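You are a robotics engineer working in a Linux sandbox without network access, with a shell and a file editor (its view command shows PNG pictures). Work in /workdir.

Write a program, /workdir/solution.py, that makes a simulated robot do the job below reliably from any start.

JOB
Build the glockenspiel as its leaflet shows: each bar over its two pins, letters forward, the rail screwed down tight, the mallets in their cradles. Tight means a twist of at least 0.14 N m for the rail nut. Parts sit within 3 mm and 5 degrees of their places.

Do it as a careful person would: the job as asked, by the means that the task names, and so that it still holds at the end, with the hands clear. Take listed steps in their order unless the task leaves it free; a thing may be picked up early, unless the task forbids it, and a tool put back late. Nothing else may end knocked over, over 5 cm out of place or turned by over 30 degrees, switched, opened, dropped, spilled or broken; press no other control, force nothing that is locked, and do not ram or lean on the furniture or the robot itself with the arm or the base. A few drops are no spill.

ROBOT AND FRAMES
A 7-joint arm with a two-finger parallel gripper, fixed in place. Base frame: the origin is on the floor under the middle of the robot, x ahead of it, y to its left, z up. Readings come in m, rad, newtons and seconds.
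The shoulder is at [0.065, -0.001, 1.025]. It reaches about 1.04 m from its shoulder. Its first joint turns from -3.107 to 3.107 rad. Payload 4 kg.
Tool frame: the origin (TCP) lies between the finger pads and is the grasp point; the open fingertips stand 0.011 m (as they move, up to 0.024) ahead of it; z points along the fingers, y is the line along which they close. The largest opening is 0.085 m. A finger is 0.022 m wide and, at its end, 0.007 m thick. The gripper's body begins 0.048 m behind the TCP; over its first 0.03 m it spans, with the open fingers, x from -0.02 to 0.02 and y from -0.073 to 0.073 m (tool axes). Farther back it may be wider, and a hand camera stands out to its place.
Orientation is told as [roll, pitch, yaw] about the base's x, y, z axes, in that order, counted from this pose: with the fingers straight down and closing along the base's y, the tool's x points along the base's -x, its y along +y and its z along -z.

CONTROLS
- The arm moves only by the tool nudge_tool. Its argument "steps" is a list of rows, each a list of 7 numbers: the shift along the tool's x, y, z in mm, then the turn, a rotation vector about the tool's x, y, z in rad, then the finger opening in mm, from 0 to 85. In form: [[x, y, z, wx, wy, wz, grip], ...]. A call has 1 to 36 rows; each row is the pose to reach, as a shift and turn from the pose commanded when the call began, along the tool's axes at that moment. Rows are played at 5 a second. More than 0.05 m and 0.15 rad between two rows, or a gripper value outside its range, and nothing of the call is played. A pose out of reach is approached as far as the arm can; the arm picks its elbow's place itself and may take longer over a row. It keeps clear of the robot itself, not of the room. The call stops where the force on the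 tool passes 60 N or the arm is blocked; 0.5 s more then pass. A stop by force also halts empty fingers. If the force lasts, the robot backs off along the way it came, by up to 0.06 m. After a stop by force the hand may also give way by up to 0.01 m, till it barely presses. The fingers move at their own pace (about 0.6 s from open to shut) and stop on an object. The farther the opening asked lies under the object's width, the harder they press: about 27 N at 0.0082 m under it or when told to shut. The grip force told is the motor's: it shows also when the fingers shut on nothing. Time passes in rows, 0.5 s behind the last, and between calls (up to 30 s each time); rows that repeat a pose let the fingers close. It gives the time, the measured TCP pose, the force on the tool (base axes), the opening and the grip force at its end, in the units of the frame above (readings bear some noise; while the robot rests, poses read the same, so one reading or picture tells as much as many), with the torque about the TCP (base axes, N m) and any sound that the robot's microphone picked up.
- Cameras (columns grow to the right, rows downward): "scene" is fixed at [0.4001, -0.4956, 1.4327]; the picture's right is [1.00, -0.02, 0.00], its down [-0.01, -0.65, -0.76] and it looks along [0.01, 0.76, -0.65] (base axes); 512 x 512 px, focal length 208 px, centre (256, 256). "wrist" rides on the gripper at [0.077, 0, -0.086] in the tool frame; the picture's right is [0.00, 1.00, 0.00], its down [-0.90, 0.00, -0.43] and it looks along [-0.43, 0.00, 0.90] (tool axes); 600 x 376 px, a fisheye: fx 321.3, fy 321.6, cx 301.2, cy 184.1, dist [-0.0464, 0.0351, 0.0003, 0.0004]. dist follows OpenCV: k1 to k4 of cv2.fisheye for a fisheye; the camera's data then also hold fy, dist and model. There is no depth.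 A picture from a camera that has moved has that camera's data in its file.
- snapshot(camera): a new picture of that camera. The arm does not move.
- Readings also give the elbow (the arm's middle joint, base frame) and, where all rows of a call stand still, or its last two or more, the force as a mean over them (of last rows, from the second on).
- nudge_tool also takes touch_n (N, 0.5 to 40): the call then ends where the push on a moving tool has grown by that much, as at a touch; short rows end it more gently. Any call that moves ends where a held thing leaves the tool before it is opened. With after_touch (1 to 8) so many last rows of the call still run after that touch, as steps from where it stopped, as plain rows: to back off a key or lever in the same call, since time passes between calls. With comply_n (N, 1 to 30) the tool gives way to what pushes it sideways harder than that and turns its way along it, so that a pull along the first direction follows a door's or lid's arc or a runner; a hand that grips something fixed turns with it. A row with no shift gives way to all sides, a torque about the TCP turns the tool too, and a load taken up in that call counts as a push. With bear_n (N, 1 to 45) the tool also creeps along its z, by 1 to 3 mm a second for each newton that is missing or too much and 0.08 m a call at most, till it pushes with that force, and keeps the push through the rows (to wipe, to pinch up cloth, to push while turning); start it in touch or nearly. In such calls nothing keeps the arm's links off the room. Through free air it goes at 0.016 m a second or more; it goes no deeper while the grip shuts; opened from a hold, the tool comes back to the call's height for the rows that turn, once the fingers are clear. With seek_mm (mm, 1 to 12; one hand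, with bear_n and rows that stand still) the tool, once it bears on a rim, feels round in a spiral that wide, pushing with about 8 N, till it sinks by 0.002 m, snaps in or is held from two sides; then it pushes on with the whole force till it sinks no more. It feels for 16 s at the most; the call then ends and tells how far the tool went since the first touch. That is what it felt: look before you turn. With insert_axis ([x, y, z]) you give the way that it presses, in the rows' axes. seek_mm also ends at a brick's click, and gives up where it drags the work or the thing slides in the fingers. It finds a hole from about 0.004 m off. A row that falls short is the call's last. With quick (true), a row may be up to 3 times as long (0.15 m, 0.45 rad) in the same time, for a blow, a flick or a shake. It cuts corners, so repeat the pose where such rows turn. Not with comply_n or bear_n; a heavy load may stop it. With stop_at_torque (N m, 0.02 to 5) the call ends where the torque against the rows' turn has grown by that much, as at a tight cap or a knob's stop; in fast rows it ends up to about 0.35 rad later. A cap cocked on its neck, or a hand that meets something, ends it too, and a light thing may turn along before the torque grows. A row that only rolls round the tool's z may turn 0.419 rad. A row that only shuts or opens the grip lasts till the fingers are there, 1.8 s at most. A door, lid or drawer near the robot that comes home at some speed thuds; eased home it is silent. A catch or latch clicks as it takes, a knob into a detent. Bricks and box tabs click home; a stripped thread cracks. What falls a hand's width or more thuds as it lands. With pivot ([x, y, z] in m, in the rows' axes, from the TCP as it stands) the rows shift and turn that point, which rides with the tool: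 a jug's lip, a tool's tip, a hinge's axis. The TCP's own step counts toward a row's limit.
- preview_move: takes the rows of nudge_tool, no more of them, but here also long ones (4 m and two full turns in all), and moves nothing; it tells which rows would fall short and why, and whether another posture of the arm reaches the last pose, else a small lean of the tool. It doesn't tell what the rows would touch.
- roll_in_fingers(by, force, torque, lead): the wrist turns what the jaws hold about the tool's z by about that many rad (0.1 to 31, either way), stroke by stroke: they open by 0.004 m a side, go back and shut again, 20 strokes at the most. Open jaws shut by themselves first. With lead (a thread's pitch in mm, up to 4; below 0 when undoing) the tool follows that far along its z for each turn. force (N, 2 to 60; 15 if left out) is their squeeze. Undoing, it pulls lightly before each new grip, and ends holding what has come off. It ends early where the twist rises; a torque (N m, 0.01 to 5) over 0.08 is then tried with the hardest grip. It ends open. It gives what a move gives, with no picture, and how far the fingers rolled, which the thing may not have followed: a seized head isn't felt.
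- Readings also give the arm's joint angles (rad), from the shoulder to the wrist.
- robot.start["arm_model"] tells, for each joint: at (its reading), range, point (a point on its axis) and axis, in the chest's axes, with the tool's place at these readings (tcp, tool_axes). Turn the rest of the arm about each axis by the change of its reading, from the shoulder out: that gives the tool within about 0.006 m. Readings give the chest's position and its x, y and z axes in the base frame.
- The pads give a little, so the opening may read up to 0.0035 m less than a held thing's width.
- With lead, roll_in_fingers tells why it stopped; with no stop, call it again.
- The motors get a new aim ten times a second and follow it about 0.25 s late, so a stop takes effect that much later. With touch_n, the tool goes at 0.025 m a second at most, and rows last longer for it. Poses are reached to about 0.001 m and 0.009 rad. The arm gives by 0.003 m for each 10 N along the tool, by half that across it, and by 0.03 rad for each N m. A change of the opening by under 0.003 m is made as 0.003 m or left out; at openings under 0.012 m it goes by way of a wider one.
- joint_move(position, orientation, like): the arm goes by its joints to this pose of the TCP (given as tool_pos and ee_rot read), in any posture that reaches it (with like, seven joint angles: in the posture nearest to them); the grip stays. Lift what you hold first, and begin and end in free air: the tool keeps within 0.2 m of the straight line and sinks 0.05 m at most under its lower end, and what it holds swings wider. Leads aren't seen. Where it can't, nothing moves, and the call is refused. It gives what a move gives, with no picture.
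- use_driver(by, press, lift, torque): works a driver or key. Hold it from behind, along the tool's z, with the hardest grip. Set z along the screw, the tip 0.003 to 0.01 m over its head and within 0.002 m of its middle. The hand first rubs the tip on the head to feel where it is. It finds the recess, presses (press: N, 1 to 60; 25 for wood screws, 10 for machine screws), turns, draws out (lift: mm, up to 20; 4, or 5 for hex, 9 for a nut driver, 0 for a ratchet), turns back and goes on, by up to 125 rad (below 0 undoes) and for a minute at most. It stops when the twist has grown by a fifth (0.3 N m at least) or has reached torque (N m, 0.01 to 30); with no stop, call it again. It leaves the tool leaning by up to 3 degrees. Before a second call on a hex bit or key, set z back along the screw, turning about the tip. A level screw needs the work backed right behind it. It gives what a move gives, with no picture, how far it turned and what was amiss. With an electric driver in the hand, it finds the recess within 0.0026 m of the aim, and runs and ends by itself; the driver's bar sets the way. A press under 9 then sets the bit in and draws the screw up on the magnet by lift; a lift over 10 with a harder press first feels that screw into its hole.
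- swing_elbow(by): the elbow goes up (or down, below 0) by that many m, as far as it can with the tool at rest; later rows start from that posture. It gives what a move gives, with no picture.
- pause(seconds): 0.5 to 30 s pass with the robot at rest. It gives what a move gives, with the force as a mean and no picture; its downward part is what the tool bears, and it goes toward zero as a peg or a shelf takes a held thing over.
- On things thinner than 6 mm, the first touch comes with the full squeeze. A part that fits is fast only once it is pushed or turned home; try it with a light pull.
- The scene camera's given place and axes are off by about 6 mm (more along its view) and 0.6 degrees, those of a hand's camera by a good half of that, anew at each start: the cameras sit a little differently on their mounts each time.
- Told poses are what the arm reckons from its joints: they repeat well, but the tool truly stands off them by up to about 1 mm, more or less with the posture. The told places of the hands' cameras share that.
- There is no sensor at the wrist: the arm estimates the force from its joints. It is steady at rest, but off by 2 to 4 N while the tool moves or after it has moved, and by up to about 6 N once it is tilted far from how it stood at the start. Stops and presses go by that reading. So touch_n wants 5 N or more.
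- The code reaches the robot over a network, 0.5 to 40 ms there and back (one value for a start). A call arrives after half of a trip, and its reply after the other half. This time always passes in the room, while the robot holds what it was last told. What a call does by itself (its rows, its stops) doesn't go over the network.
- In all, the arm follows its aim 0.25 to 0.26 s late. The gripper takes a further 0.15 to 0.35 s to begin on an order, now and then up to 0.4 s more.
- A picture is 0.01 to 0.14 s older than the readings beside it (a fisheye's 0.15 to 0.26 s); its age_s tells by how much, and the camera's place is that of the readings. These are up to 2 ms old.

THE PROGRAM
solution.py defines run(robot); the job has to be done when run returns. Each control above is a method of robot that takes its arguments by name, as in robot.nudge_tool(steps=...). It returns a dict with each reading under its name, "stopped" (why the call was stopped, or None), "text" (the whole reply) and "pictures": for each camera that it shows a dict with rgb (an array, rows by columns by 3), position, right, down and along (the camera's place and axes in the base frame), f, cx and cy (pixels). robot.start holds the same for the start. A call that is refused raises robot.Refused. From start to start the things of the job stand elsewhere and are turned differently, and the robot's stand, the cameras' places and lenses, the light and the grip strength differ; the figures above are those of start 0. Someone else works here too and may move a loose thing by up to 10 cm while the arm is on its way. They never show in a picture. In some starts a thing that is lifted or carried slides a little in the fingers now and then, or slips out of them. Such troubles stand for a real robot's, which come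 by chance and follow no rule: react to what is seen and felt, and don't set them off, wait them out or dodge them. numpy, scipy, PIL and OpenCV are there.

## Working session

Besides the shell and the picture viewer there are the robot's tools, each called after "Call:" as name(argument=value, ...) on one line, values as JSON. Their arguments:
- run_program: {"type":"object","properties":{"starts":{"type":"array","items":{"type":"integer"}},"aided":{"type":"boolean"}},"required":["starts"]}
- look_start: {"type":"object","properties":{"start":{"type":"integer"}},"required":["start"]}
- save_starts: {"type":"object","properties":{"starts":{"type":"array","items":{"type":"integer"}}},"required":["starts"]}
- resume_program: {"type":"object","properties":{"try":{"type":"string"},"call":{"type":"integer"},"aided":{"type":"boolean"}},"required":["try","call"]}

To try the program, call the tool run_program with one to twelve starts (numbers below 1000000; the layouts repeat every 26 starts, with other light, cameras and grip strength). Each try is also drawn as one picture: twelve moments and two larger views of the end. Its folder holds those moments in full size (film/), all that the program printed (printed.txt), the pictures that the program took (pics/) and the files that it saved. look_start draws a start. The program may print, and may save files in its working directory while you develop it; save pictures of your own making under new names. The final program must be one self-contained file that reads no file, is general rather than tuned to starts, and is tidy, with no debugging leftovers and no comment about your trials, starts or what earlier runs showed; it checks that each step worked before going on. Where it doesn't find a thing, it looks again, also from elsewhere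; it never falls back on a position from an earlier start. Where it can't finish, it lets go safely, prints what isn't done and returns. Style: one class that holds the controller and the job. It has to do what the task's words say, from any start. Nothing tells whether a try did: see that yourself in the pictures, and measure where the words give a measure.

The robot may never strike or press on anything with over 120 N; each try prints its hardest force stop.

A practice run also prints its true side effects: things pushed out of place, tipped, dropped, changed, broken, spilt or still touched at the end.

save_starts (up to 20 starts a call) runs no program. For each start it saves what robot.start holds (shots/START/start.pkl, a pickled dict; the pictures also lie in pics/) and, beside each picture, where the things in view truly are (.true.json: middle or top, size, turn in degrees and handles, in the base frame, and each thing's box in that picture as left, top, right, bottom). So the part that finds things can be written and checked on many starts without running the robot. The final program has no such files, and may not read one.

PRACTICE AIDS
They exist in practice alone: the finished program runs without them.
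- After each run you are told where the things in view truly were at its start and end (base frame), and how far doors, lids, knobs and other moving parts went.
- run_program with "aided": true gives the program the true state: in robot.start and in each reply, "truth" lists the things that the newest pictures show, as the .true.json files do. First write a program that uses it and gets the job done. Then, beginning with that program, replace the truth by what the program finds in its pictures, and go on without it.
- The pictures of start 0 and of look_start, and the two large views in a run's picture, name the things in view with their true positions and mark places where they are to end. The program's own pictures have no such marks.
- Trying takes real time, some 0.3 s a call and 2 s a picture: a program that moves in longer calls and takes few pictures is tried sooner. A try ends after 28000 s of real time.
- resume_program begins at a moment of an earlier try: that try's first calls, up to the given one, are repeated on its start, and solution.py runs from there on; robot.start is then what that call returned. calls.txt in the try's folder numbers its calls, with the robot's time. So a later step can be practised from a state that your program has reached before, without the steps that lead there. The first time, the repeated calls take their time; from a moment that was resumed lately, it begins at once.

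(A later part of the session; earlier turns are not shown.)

View /workdir/v/a.png

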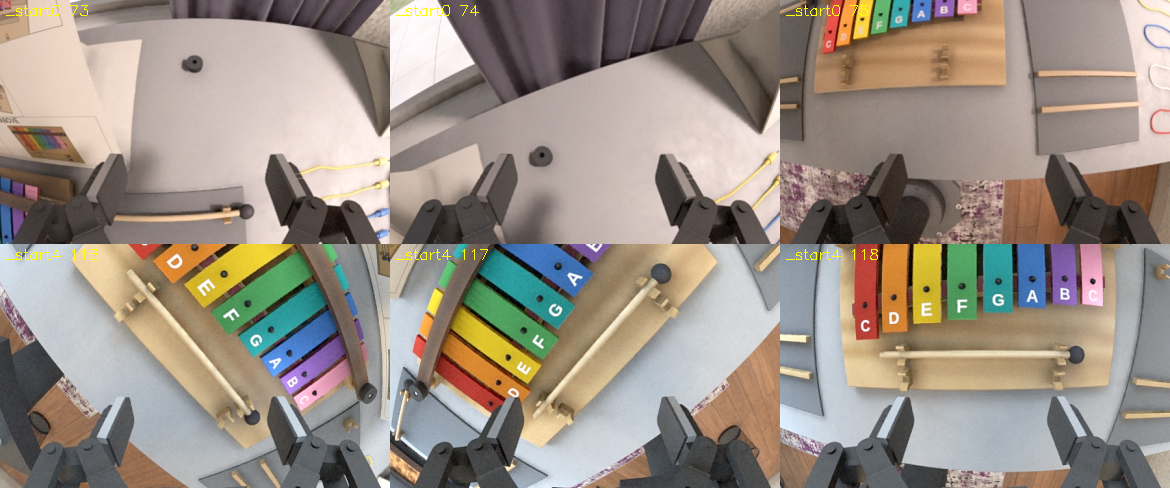

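```bash
cd /workdir/dev && ls && cat p0_head.py && cat p1_motion.py
```

```text
an.sh
arm.py
cal.pkl
cam.py
case.txt
col1.py
col2.py
crop.py
crop2.py
cropm.py
dbg.py
drop.py
ed.py
exp0.py
exp1.py
exp10.py
exp11.py
exp2.py
exp2h.py
exp3.py
exp4.py
exp5.py
exp6.py
exp7.py
exp7h.py
exp8.py
exp9.py
fing.py
geo.py
geo1.py
geo2.py
lg.py
lib0.py
m3.py
mk.sh
mont.py
mv.py
off.py
old
p0_head.py
p1_motion.py
p2_find.py
p3_cal.py
p4_job.py
sh.sh
t1.py
t_bar.py
t_cal.py
t_find.py
t_leaf.py
t_nutv.py
t_ov.py
t_p2.py
t_plan.py
t_rev.py
t_set.py
t_x.py
trouble.py
truths.py
views0.pkl
vm.py
"""Builds the glockenspiel: eight bars, the keeper rail, two nuts and two mallets.

Poses are 4 x 4 matrices in the base frame, lengths are metres. The axes of the instrument's
frame stand on the table under its middle: x runs from the long bars to the short ones, y from
the mallets to the rail. Parts are found as outlines in the pictures of the hand's camera, and
each is aimed from a picture that shows it in the fingers together with its place.
"""
from contextlib import suppress
from functools import partial
from itertools import product
from types import SimpleNamespace

import cv2
import numpy as np
from scipy.optimize import least_squares
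from scipy.spatial.transform import Rotation

MM = 1e-3
UP = np.array([0.0, 0.0, 1.0])

# The kit. Bars are listed in the leaflet's order.
BAR_NAMES = ['red', 'orange', 'yellow', 'green', 'teal', 'blue', 'purple', 'pink']
BAR_HUES = [(-7, 13), (16, 36), (37, 70), (105, 145), (152, 195), (203, 235), (258, 320), (325, 362)]
BAR_LENGTHS = 0.15 * 2 ** (-np.array([0, 2, 4, 5, 7, 9, 11, 12]) / 24)
BAR_WIDTH, BAR_HEIGHT, BAR_HOLE = 25 * MM, 5 * MM, 2.85 * MM
NODE = 0.276                      # a bar's holes lie this share of its length from its middle
PIN_X = (31 * np.arange(8) - 108.5) * MM
ROW_Y, FELT_Z, PIN_Z = 67.5 * MM, 32 * MM, 42 * MM
PLATE = np.array([159.7, 107.15, 12]) * MM
STUD_X, COLLAR_Z, STUD_Z = 146 * MM, 43 * MM, 62 * MM
RAIL_HALF, RAIL_HOLE = np.array([158, 9, 4]) * MM, 3.5 * MM
NUT_RADIUS, NUT_HEIGHT, NUT_BORE = 11 * MM, 12 * MM, 3.2 * MM
SHAFT_RADIUS, TAIL_X, HEAD_X, HEAD_RADIUS = 3.5 * MM, -100 * MM, 98 * MM, 9.5 * MM
CRADLE_Y, CRADLE_Z = (-65.5 * MM, -91.5 * MM), 25.5 * MM
MAT_Z, SLAT_Z, REST_MALLET_Z = 5 * MM, 15 * MM, 19 * MM
LEAFLET_WIDTH, LEAFLET_HEIGHT, LEAFLET_LEAN = 420 * MM, 300 * MM, 0.49
RESTS = {'bar': [((-31, -22, 0), (-22, 22, 14)), ((22, -22, 0), (31, 22, 14))],     # corners, in mm
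         'mallet': [((-81, -11, 0), (-71, 11, 26)), ((75, -11, 0), (85, 11, 26))]}
TABLE_Z = 0.725                   # first guess of a table's height; it is measured

# The hand.
UPPER_ARM, FOREARM, WRIST_TO_TCP = 0.4208, 0.3143, 0.3095
EASY_STRETCH, FULL_STRETCH = 0.69, 0.729
MOUNT_PLACE, MOUNT_ANGLES = (0.0768, 0.0, -0.0866), (-0.445, 0.0, np.pi / 2)
PAD_HALF = 11 * MM
APPROACH = 32 * MM                # the fingers wait this far over a part for a last look
SURVEYS = ((0.29, 0.0), (0.25, 0.06), (0.25, -0.06))      # camera distance, shift of the looks
TWIST = 0.4                       # N m at which a stroke on a nut ends


def pose(place=(0, 0, 0), turn=(0, 0, 0)):
    """A pose from a place and a rotation vector or matrix."""
    out = np.eye(4)
    out[:3, :3] = turn if np.ndim(turn) == 2 else Rotation.from_rotvec(turn).as_matrix()
    out[:3, 3] = place
    return out


def flat(place, yaw=0.0):
    return pose(place, (0, 0, yaw))


def inv(a):
    return pose(-a[:3, 3] @ a[:3, :3], a[:3, :3].T)


def apply(a, points):
    return np.asarray(points) @ a[:3, :3].T + a[:3, 3]


def shifted(a, by):
    return pose(a[:3, 3] + by, a[:3, :3])


def rotvec(a):
    return Rotation.from_matrix(a[:3, :3]).as_rotvec()


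def gap(a, b):
    """The distance and the angle between two poses."""
    d = inv(a) @ b
    return np.linalg.norm(d[:3, 3]), np.linalg.norm(rotvec(d))


def blend(a, b, share):
    d = inv(a) @ b
    return a @ pose(d[:3, 3] * share, rotvec(d) * share)


def yaw_of(a):
    return np.arctan2(a[1, 0], a[0, 0])


def tilt_of(a):
    return np.arccos(np.clip(abs(a[2, 2]), 0, 1))


def wrap(angle):
    return (angle + np.pi) % (2 * np.pi) - np.pi


def unit(v):
    v = np.asarray(v, float)
    return v / (np.linalg.norm(v, axis=-1, keepdims=True) + 1e-12)


def hand(place, heading, lean=0.0):
    """A tool pose with the camera on the side `heading` and the fingers leaning that way."""
    ahead = np.array([np.cos(heading), np.sin(heading), 0.0])
    x = np.cos(lean) * ahead + np.sin(lean) * UP
    z = np.sin(lean) * ahead - np.cos(lean) * UP
    return pose(place, np.column_stack([x, np.cross(z, x), z]))


def hue_and_saturation(colours):
    return cv2.cvtColor(np.nanmedian(colours, 0).astype(np.float32)[None, None], cv2.COLOR_RGB2HSV)[0, 0, :2]


def tip_length(opening):
    """How far the fingertips stand ahead of the TCP at an opening."""
    return np.interp(opening / MM, [0, 12, 25, 35, 45, 60, 85], [24.2, 24.6, 24.2, 23.4, 22.2, 19.1, 11.3]) * MM


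# Outlines are rows of: point, tangent, outward direction, colour change going outward (0: any).

def marks(points, tangents, outward, tint=(0, 0, 0)):
    return np.hstack(np.broadcast_arrays(np.atleast_2d(points), tangents, outward, np.asarray(tint, float)))


def line(a, b, outward, tint=(0, 0, 0), step=4 * MM, least=6):
    a, b = np.asarray(a, float), np.asarray(b, float)
    length = np.linalg.norm(b - a)
    spare = min(1.5 * MM / length, 0.3)
    share = np.linspace(spare, 1 - spare, max(least, int(length / step)))[:, None]
    return marks(a + share * (b - a), unit(b - a), unit(outward), tint)


def ring(centre, radius, tint=(0, 0, 0), angles=np.arange(12) * np.pi / 6):
    out = np.column_stack([np.cos(angles), np.sin(angles), 0 * angles])
    return marks(np.asarray(centre) + radius * out, np.cross(UP, out), out, tint)


def box_outline(eye, place, half, tint=(0, 0, 0), step=4 * MM, creases=False):
    """The silhouette of a box with the pose `place`, as seen from `eye`, and the creases within it."""
    eye, axes, rows = apply(inv(place), eye), np.eye(3), []
    for (along, i, j), si, sj in product(((0, 1, 2), (1, 0, 2), (2, 0, 1)), (-1, 1), (-1, 1)):
        facing = np.array([si * eye[i] - half[i], sj * eye[j] - half[j]]) / np.linalg.norm(eye)
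        if (facing.prod() < 0 or creases and facing.min() > 0.2) and half[along] > 3 * MM:
            middle = si * half[i] * axes[i] + sj * half[j] * axes[j]
            ends = apply(place, [middle - half[along] * axes[along], middle + half[along] * axes[along]])
            rows.append(line(*ends, place[:3, :3] @ (si * axes[i] + sj * axes[j]), tint, step))
    return np.vstack(rows)


def rod_outline(eye, a, b, radius, tint=(0, 0, 0), least=3):
    a, b = np.asarray(a, float), np.asarray(b, float)
    side = unit(np.cross(b - a, eye - a))
    return np.vstack([line(a + s * radius * side, b + s * radius * side, s * side, tint, least=least) for s in (-1, 1)])


def ball_outline(eye, centre, radius, away, tint=(0, 0, 0), spread=1.2, count=7):
    """The part of a ball's silhouette that faces `away`."""
    sight = unit(np.asarray(centre) - eye)
    side = unit(np.cross(sight, away))
    angles = np.linspace(-spread, spread, count)[:, None]
    out = np.cos(angles) * np.cross(side, sight) + np.sin(angles) * side
    return marks(centre + radius * out, np.cross(sight, out), out, tint)


def post_outline(eye, foot, radius, height, tint=(0, 0, 0), top=None, count=7):
    """An upright cylinder: the near rim of its foot, its sides and a 'round' or 'flat' top."""
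    foot = np.asarray(foot, float)
    arc = np.arctan2(*(eye - foot)[1::-1]) + np.linspace(-1.3, 1.3, count)
    rows = [ring(foot, radius, tint, arc), rod_outline(eye, foot, foot + height * UP, radius, tint, least=2)]
    if top == 'round':
        rows.append(ball_outline(eye, foot + height * UP, radius, UP, tint, count=count))
    elif top == 'flat':
        rows.append(ring(foot + height * UP, radius, tint, arc + np.pi))
    return np.vstack(rows)


def frame_outline(eye):
    rows = [box_outline(eye, flat((0, ROW_Y, FELT_Z - 0.65 * MM)), np.array([125.85, 4.92, 0.65]) * MM, (0.3, 1, 0)),
            box_outline(eye, flat((0, -2.57 * MM, FELT_Z - 0.65 * MM), 0.1138), np.array([128.65, 5.87, 0.65]) * MM,
                        (0.3, 1, 0)),
            box_outline(eye, flat((0, 0, PLATE[2] / 2)), PLATE * (1, 1, 0.5), (-0.7, 0, 0.7))]
    for x, length in zip(PIN_X, BAR_LENGTHS):
        for y in (ROW_Y, ROW_Y - 2 * NODE * length):
            rows.append(post_outline(eye, (x, y, FELT_Z + 0.6 * MM), 2 * MM, 7.25 * MM, (1, 0, 0), 'round', 4))
    for x in (-STUD_X, STUD_X):
        rows.append(post_outline(eye, (x, ROW_Y, 30.8 * MM), 6.65 * MM, 12 * MM, (-0.3, -0.3, 1)))
        rows.append(rod_outline(eye, (x, ROW_Y, 52 * MM), (x, ROW_Y, STUD_Z - MM), 3 * MM, least=5))
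    return np.vstack(rows)


def bar_outline(eye, index):
    """A bar has its origin in its middle and its letter at the end toward -x."""
    length = BAR_LENGTHS[index]
    top = np.sign(eye[2]) * BAR_HEIGHT / 2
    holes = [ring((s * NODE * length, 0, top), BAR_HOLE) for s in (-1, 1)]
    half = np.array([length, BAR_WIDTH, BAR_HEIGHT]) / 2
    return np.vstack([box_outline(eye, pose(), half, step=2.5 * MM, creases=True)] + holes)


def rail_outline(eye):
    holes = [ring((s * STUD_X, 0, RAIL_HALF[2]), RAIL_HOLE) for s in (-1, 1)]
    return np.vstack([box_outline(eye, pose(), RAIL_HALF, creases=True)] + holes)


def nut_outline(eye):
    top = UP * NUT_HEIGHT / 2
    return np.vstack([post_outline(eye, -top, NUT_RADIUS, NUT_HEIGHT, top='flat', count=14),
                      ring(top, NUT_RADIUS, angles=np.arctan2(eye[1], eye[0]) + np.linspace(-1, 1, 9)),
                      ring(top, NUT_BORE, (0.6, 0.6, 0.6), np.arange(20) * np.pi / 10)])


def mallet_outline(eye):
    axis = np.array([1.0, 0, 0])
    neck = (HEAD_X - HEAD_RADIUS + 0.6 * MM) * axis
    return np.vstack([rod_outline(eye, TAIL_X * axis, neck, SHAFT_RADIUS, (-1, 0, 0.4)),
                      ball_outline(eye, HEAD_X * axis, HEAD_RADIUS, axis, (0.6, 0.6, 0.6), spread=2.3, count=30)])


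def leaflet_outline(eye):
    """The leaflet has its origin on the table under the middle of its lower edge."""
    left, up = np.array([-LEAFLET_WIDTH / 2, 0, 0]), np.array([0, np.sin(LEAFLET_LEAN), np.cos(LEAFLET_LEAN)])
    tint = (-0.8, -0.4, 0.4)
    return np.vstack([line(left, -left, -up, tint, 10 * MM)] +
                     [line(s * left, s * left + LEAFLET_HEIGHT * up, s * left, tint, 10 * MM) for s in (-1, 1)])


def box_points(half, step):
    """Points along the edges of a box."""
    rows = []
    for along, i, j in ((0, 1, 2), (1, 0, 2), (2, 0, 1)):
        run = np.linspace(-1, 1, max(2, int(2 * half[along] / step) + 2))
        for si in (-1, 1):
            for sj in (-1, 1):
                edge = np.zeros((len(run), 3))
                edge[:, along], edge[:, i], edge[:, j] = run, si, sj
                rows.append(edge * half)
    return np.vstack(rows)


def span(low, high):
    """A box, as pose and half sizes, from two corners in millimetres."""
    low, high = np.array(low) * MM, np.array(high) * MM
    return pose((low + high) / 2), np.abs(high - low) / 2


def finger_boxes(opening):
    """Boxes round the pads, fingers and knuckles, in the tool's axes."""
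    w, tip, boxes = opening / 2 / MM, tip_length(opening) / MM, []
    for s in (-1, 1):
        boxes += [span((-11, s * w, tip - 38), (11, s * (w + 7), tip)),
                  span((-8, s * (w + 7), tip - 40), (8, s * (w + 13), tip - 3)),
                  span((-19, s * (w + 1), -60), (19, s * (w + 34), tip - 41))]
    return boxes


def hand_boxes(opening):
    """The fingers, the palm, the wrist, the camera and the plug behind it."""
    return finger_boxes(opening) + [span((-12, -71, -88), (12, 71, -48)), span((-46, -46, -340), (46, 46, -78)),
                                    span((46, -66, -135), (115, 66, -72)), span((-70, -15, -135), (-40, 15, -95))]


def frame_boxes():
    """The plate, the two ribs with their pins, the studs and the cradles."""
    front, half = span((-134, -9, 0), (134, 9, 42))
    return [span((-160, -108, 0), (160, 108, 12)), span((-156, 58, 0), (156, 77, 43)),
            (flat((0, -2.6 * MM, 0), 0.1138) @ front, half), span((-150, 64, 0), (-142, 71, 62)),
            span((142, 64, 0), (150, 71, 62)), span((-80, -102, 0), (-72, -55, 32)), span((76, -102, 0), (84, -55, 32))]


def leaflet_boxes(spare=0):
    """The leaning sheet with the prop behind it."""
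    sheet, half = span((-210 - spare, -1, -5), (210 + spare, 175, 301))
    return [(pose(turn=(-LEAFLET_LEAN, 0, 0)) @ sheet, half)]


def placed(place, boxes):
    return [(place @ box, half) for box, half in boxes]


def clearance(ones, others):
    """The least gap between two lists of boxes, by their separating axes."""
    (a, half_a), (b, half_b) = (map(np.array, zip(*boxes)) for boxes in (ones, others))
    turn = np.einsum('aji,bjk->abik', a[:, :3, :3], b[:, :3, :3])
    shift = np.einsum('aji,abj->abi', a[:, :3, :3], b[None, :, :3, 3] - a[:, None, :3, 3])
    own, theirs = np.broadcast_to(np.eye(3), turn.shape), turn.swapaxes(2, 3)
    crossed = np.cross(own[:, :, :, None], theirs[:, :, None]).reshape(*turn.shape[:2], 9, 3)
    axes = unit(np.concatenate([own, theirs, crossed], 2))
    gaps = (np.abs(axes @ shift[..., None]) - np.abs(axes) @ half_a[:, None, :, None]
            - np.abs(axes @ turn) @ half_b[None, :, :, None])
    return gaps.max(2).min()


def behind(eye, points, boxes, margin=1.2 * MM):
    """Which points the boxes hide from the eye."""
    hit = np.zeros(len(points), bool)
    for place, half in boxes:
        start, ends = apply(inv(place), eye), apply(inv(place), points)
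        shares = (np.array([-1, 1])[:, None, None] * (half + margin) - start) / (ends - start + 1e-12)
        enter, leave = shares.min(0).max(1), shares.max(0).min(1)
        hit |= (enter < leave) & (enter < 1) & (leave > 0)
    return hit


def grip_at(x, z, heading, lean, width):
    """A tool pose in a part's axes; the pads close on the place x and reach down to the height z."""
    tool, tip = hand((0, 0, 0), heading, lean), tip_length(width)
    middle, corner = apply(tool, [(-0.87 * PAD_HALF * np.tanh(lean / 0.4), 0, tip), (-PAD_HALF, 0, tip)])
    return shifted(tool, (x - middle[0], -middle[1], z - corner[2]))


def make_kit():
    """The parts, in the leaflet's order.

    half: the half sizes of a box round it; width: what the fingers close on; length, hues: of its
    coloured face; rests: the heights at which its origin may lie, the usual one first; seat: its
    pose in the frame's axes; hover: how far over its seat it is just clear; grips, turns: the ways
    to hold it and to seat it, each with a cost.
    """
    def part(kind, name, **facts):
        kit.append(SimpleNamespace(kind=kind, name=name, pose=None, done=False, stuck=[], **facts))

    kit, floors, circle, leans = [], np.array([0, MAT_Z]), np.arange(96) * np.pi / 48, np.arange(5) * 0.15
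    for k, (name, length, hues) in enumerate(zip(BAR_NAMES, BAR_LENGTHS, BAR_HUES)):
< truncated lines 392-419 >
...M),
                                                       np.linspace(-0.75, 0.75, 11), (0, 0.25, 0.5))],
             turns=[(0, pose(turn=(roll, 0, 0))) for roll in np.linspace(-0.9, 0.9, 13)])
    return kit


def bulk(part, place):
    """Boxes round a part at a pose."""
    head = [(place @ pose((HEAD_X, 0, 0)), np.full(3, HEAD_RADIUS))] if part.kind == 'mallet' else []
    return [(place, part.half)] + head
class Setback(Exception):
    """A step did not work and may be tried again."""


class Failure(Exception):
    """The job cannot go on."""


class Builder:
    """The controller of the arm, its sight, and the job."""

    def __init__(self, robot):
        self.robot = robot
        self.reading = robot.start
        self.aim = self.tool                  # the pose that the arm was last told to hold
        self.opening = min(self.reading['width'], 0.085)
        arm = robot.start['arm_model']
        self.shoulder = np.array(robot.start['chest position']) + [*arm['point'][0][:2], arm['point'][1][2]]
        self.mount = pose(MOUNT_PLACE, Rotation.from_euler('xyz', MOUNT_ANGLES).as_matrix())
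        self.trim = pose()                    # the camera's true pose in its told pose
        self.table = TABLE_Z
        self.frame = self.leaflet = None
        self.kit = make_kit()
        self.fixtures = []                    # boxes round what the parts rest on
        self.part = self.held = None          # the part in the fingers and its pose in the tool's axes

    # ---------------------------------------------------------------- moving

    @property
    def tool(self):
        turn = Rotation.from_euler('xyz', self.reading['ee_rot']).as_matrix() @ np.diag([-1.0, 1.0, -1.0])
        return pose(self.reading['tool_pos'], turn)

    def stretch(self, tool):
        """The distance from the shoulder to the wrist that a tool pose needs."""
        return np.linalg.norm(tool[:3, 3] - WRIST_TO_TCP * tool[:3, 2] - self.shoulder)

    def bearing(self, place):
        return np.arctan2(place[1] - self.shoulder[1], place[0] - self.shoulder[0])

    def play(self, poses, opening=None, **options):
        """Goes through poses, one a row. Returns why the arm stopped early, if it did."""
        if opening is not None:
            self.opening = opening
        for first in range(0, len(poses), 36):
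            part, start = poses[first:first + 36], self.aim
            rows = [[*(d[:3, 3] / MM).tolist(), *rotvec(d).tolist(), float(self.opening / MM)]
                    for d in (inv(start) @ p for p in part)]
            self.reading = self.robot.nudge_tool(steps=rows, **options)
            distance, angle = gap(part[-1], self.tool)
            if self.reading['stopped'] or distance > 6 * MM or angle > 0.05:
                print('SHORT', round(distance, 4), round(angle, 3), np.round(self.reading['joint angles'], 2), self.reading['stopped'], round(self.stretch(part[-1]), 3)) if not self.reading['stopped'] else 0  # DEV
                self.aim = self.tool
                return self.reading['stopped'] or 'fell short'
            self.aim = part[-1]
        return None

    @staticmethod
    def rows(a, b, step=0.04, turn=0.12):
        distance, angle = gap(a, b)
        count = int(max(1, np.ceil(distance / step), np.ceil(angle / turn)))
        return [blend(a, b, k / count) for k in range(1, count + 1)]

    def move(self, *targets, opening=None, step=0.04, rest=1, **options):
        """Goes straight from pose to pose."""
        poses = [self.aim]
        for target in targets:
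            poses += self.rows(poses[-1], target, step, min(0.12, 4 * step))
        return self.play(poses[1:] + poses[-1:] * rest, opening, **options)

    def set_fingers(self, opening):
        self.play([self.aim] * 2, opening)

    # ---------------------------------------------------------------- keeping clear

    def reachable(self, tool, spare=0.0):
        """Whether the arm takes a pose with its elbow up and its wrist joints inside their ranges."""
        stretch, ahead = self.stretch(tool), unit(tool[:3, 3] - WRIST_TO_TCP * tool[:3, 2] - self.shoulder)
        if not 0.27 < stretch < FULL_STRETCH + spare:
            return False
        side = unit(np.cross(UP, ahead))
        bend = np.arccos(min(1, (FOREARM ** 2 + stretch ** 2 - UPPER_ARM ** 2) / (2 * FOREARM * stretch)))
        hinge = np.cross(np.cos(bend) * ahead + np.sin(bend) * np.cross(side, ahead), tool[:3, 2])
        return hinge @ side > 0.3 - 30 * spare and -unit(hinge) @ tool[:3, 1] > np.cos(2.7)

    def obstacles(self, but=None):
        """Boxes round all that is known to stand in the way; the leaflet's comes last."""
        boxes = [(pose((0, 0, self.table - 0.503)), np.array([2, 2, 0.5]))] + self.fixtures
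        for part in self.kit:
            if part.pose is not None and part is not but and part is not self.part:
                boxes += bulk(part, self.frame @ part.seat if part.done else part.pose)
        if self.frame is not None:
            boxes += placed(self.frame, frame_boxes())
            if self.leaflet is not None:
                boxes += placed(self.leaflet, leaflet_boxes())
            else:
                boxes += placed(self.frame @ pose((0, 0.12, 0)), leaflet_boxes(spare=110))
        return boxes

    def routes(self, goal):
        """Ways to a pose as lists of corners, low and direct ones first."""
        def raised(tool, z):
            tool = shifted(tool, UP * max(0, self.table + z - tool[2, 3]))
            inward = unit((self.shoulder - tool[:3, 3]) * (1, 1, 0))
            return shifted(tool, inward * max(0, self.stretch(tool) - FULL_STRETCH + 3 * MM))

        def forward(tool):
            return shifted(tool, -self.frame[:3, 1] * max(0, apply(inv(self.frame), tool[:3, 3])[1] - 0.02))

        def aside(tool):
            side = np.sign(apply(inv(self.frame), tool[:3, 3])[0])
            return shifted(tool, self.frame[:3, :3] @ (0.04 * side, -0.12, 0.035))

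        ways = [[]]
        if self.frame is not None:
            middle = apply(self.frame, (0, -0.1, 0.1))
            ways += [[forward(self.aim)], [forward(goal)], [forward(self.aim), forward(goal)],
                     [forward(self.aim), hand(middle, self.bearing(middle), 0.2), forward(goal)]]
        for heights in ((0.06, 0.08, 0.1, 0.12), (0.15, 0.19, 0.24)):
            for way, z in product(ways, heights):
                if self.part is not None or z > 0.09:
                    yield [raised(corner, z) for corner in (self.aim, *way, goal)] + [goal]
        for out, back, way, z in product((0, 1), (0, 1), (ways[0], ways[-1][1:2]), (0.09, 0.15)):
            first, last = aside(self.aim) if out else self.aim, aside(goal) if back else goal
            yield [first] + [raised(corner, z) for corner in (first, *way, last)] + [last, goal]

    def travel(self, goal, opening=None):
        """Goes to a pose by a way that keeps the hand and its load clear of everything known."""
        obstacles = self.obstacles()
        boxes = hand_boxes(self.opening if opening is None else opening) + hand_boxes(self.opening)[:6]
        if self.part is not None:
            boxes = hand_boxes(self.part.width) + bulk(self.part, self.held)
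        here, there = (clearance(placed(tool, boxes), obstacles) - MM for tool in (self.aim, goal))

        def free(tool):
            least = min(10 * MM, here + gap(self.aim, tool)[0] / 5, there + gap(goal, tool)[0] / 5)
            return self.reachable(tool, 3 * MM) and clearance(placed(tool, boxes), obstacles) > least

        for corners in self.routes(goal):
            corners = [b for a, b in zip([self.aim] + corners, corners) if max(gap(a, b)) > 1e-4] or [goal]
            if all(free(tool) for a, b in zip([self.aim] + corners, corners) for tool in self.rows(a, b, 0.012, 0.06)):
                why = self.move(*corners, opening=opening, step=0.045 if self.part is None else 0.022, rest=2)
                if why:
                    raise Setback(f'the arm stopped on its way: {why}')
                self.aim = blend(self.aim, self.tool, 0.4)
                return
        raise Setback('no clear way for the hand')

    def look_at(self, point, distance, turn=0.0, slant=0.0, opening=0.085):
        """Takes a picture of a point from overhead, or with a slant, as nearly as the arm can."""
        obstacles, bearing = self.obstacles(), self.bearing(point)
        square = yaw_of(self.frame) + np.pi / 2
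        for lean in sorted((0.0, 0.2, 0.4, 0.55, 0.7, 0.85, 1.0), key=lambda lean: abs(lean + slant - 0.38)):
            for heading in (square + turn, bearing + turn / 2, bearing, bearing - 0.5, bearing + 0.5):
                tool = hand((0, 0, 0), heading, lean)
                tool = shifted(tool, point - apply(tool @ self.mount, (0, -0.05 * distance, distance)))
                if (self.reachable(tool) and self.stretch(tool) < 0.715
                        and clearance(placed(tool, hand_boxes(opening)), obstacles) > 15 * MM):
                    self.travel(tool, opening)
                    return self.look()
        return None

    # ---------------------------------------------------------------- seeing

    def view_of(self, picture):
        axes = Rotation.from_matrix(np.column_stack([picture[k] for k in ('right', 'down', 'along')])).as_matrix()
        told = pose(picture['position'], axes)
        return dict(picture, image=np.asarray(picture['rgb'], np.float32), told=told, camera=told @ self.trim,
                    tool=told @ inv(self.mount), opening=self.reading['width'])

    def look(self):
        return self.view_of(self.robot.snapshot(camera='wrist')['pictures']['wrist'])

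    @staticmethod
    def project(view, points):
        q = apply(inv(view['camera']), points)
        radius = np.hypot(q[..., 0], q[..., 1]) + 1e-12
        angle = np.minimum(np.arctan2(radius, q[..., 2]), 1.6)
        scale = angle * np.polyval([*view['dist'][::-1], 1], angle ** 2) / radius
        return scale[..., None] * q[..., :2] * (view['f'], view['fy']) + (view['cx'], view['cy'])

    def visible(self, view, pixels):
        """Which pixels lie in the picture and clear of the gripper."""
        if 'mask' not in view:
            mask = view['mask'] = np.pad(np.ones(np.array(view['image'].shape[:2]) - 6, np.uint8), 3)
            for place, half in placed(view['tool'], finger_boxes(view['opening'])):
                corners = self.project(view, apply(place, box_points(half, 0.02))).astype(np.float32)
                hull = np.round(cv2.convexHull(corners) * 4).astype(np.int32)
                cv2.fillConvexPoly(mask, hull, 0, shift=2)
                cv2.polylines(mask, [hull], True, 0, 5, shift=2)
        return self.sample(view['mask'], pixels, cv2.INTER_NEAREST) > 0

    @staticmethod
    def sample(image, pixels, mode=cv2.INTER_LINEAR):
        grid = np.ascontiguousarray(pixels, np.float32)
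        out = cv2.remap(image, grid if grid.ndim == 3 else grid[:, None], None, mode)
        return out if grid.ndim == 3 else out[:, 0]

    def edges(self, view, outline, place, reach, hidden):
        """Seeks each point of an outline within `reach` pixels across its edge.

        Returns the points, the pixels that each moves outward for a metre along the base's
        axes, the pixels by which its edge lies farther out, the edge's contrast, and on which
        side it is darker.
        """
        rows = outline(apply(inv(place), view['camera'][:3, 3]))
        points = apply(place, rows[:, :3])
        pixels = self.project(view, points)
        seen = self.visible(view, pixels) & ~behind(view['camera'][:3, 3], points, hidden)
        if not seen.any():
            return np.zeros((0, 3)), np.zeros((0, 3)), np.zeros(0), np.zeros(0), np.zeros(0)
        rows, points, pixels = rows[seen], points[seen], pixels[seen]
        slopes = np.stack([self.project(view, points + 1e-5 * axis) - pixels for axis in np.eye(3)], -1) / 1e-5
        along = unit(np.einsum('nij,nj->ni', slopes, rows[:, 3:6] @ place[:3, :3].T))
        across = along[:, ::-1] * (1, -1)
        across *= np.sign(np.einsum('ni,nij,nj->n', across, slopes, rows[:, 6:9] @ place[:3, :3].T))[:, None]
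        steps = np.arange(-reach - 1, reach + 1.01, 0.25)
        run = pixels[:, None] + steps[None, :, None] * across[:, None]
        profile = sum(self.sample(view['image'], run + s * along[:, None], cv2.INTER_CUBIC) for s in (-0.8, 0, 0.8)) / 3
        change, steps, tint = profile[:, 6:] - profile[:, :-6], steps[3:-3], rows[:, 9:]
        contrast = np.where(tint.any(1)[:, None], np.einsum('nsc,nc->ns', change, tint), np.linalg.norm(change, axis=2))
        before, here, after = contrast[:, :-2], contrast[:, 1:-1], contrast[:, 2:]
        peaks = np.where((here > before) & (here >= after), here, 0)
        best = np.arange(len(rows)), np.argmax(peaks * np.exp(-0.5 * (steps[1:-1] / reach) ** 2), 1)
        bend = np.minimum(before[best] - 2 * here[best] + after[best], -1e-6)
        offset = steps[1:-1][best[1]] + 0.25 * np.clip(0.5 * (before[best] - after[best]) / bend, -0.5, 0.5)
        darker = np.tanh(-change[:, 1:-1][best].mean(1) / 25)
        return points, np.einsum('ni,nij->nj', across, slopes), offset, np.maximum(peaks[best], 0), darker

    @staticmethod
    def weights(offset, contrast, reach):
        """Faint edges and outliers count for less."""
        return contrast ** 2 / (contrast ** 2 + 64) / (1 + (offset / max(0.5, reach / 3)) ** 2) ** 2 / 0.5 ** 2

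    def fit(self, views, outline, place, slack, reaches=(8, 5, 3, 2, 1.5), hidden=()):
        """Fits a thing's pose to its edges. `slack` is how far the pose may be off, along and
        about the thing's own axes, in mm and mrad. Bright things may look a little larger than
        they are. Returns the pose and the share of its outline in view that was found."""
        start, prior = place, np.diag(1 / np.r_[np.maximum(slack, 0.01) * MM, 0.3] ** 2)
        for reach in reaches:
            found = [self.edges(view, outline, place, reach, hidden) for view in views]
            points, slopes, offset, contrast, darker = (np.concatenate(part) for part in zip(*found))
            if len(points) < 12:
                return place, 0.0
            turning = np.cross(points - place[:3, 3], slopes)
            jacobian = np.column_stack([slopes @ place[:3, :3], turning @ place[:3, :3], darker])
            drift = inv(start) @ place
            step = np.zeros(7)
            for widen in (4, 2, 1, 1):
                weighted = jacobian.T * self.weights(offset - jacobian @ step, contrast, reach * widen)
                step = np.linalg.solve(weighted @ jacobian + prior,
                                       weighted @ offset - prior @ np.r_[drift[:3, 3], rotvec(drift), 0])
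            place = place @ pose(step[:3], step[3:6])
        return place, float(np.mean((np.abs(offset - jacobian @ step) < 0.8) & (contrast > 4)))
```

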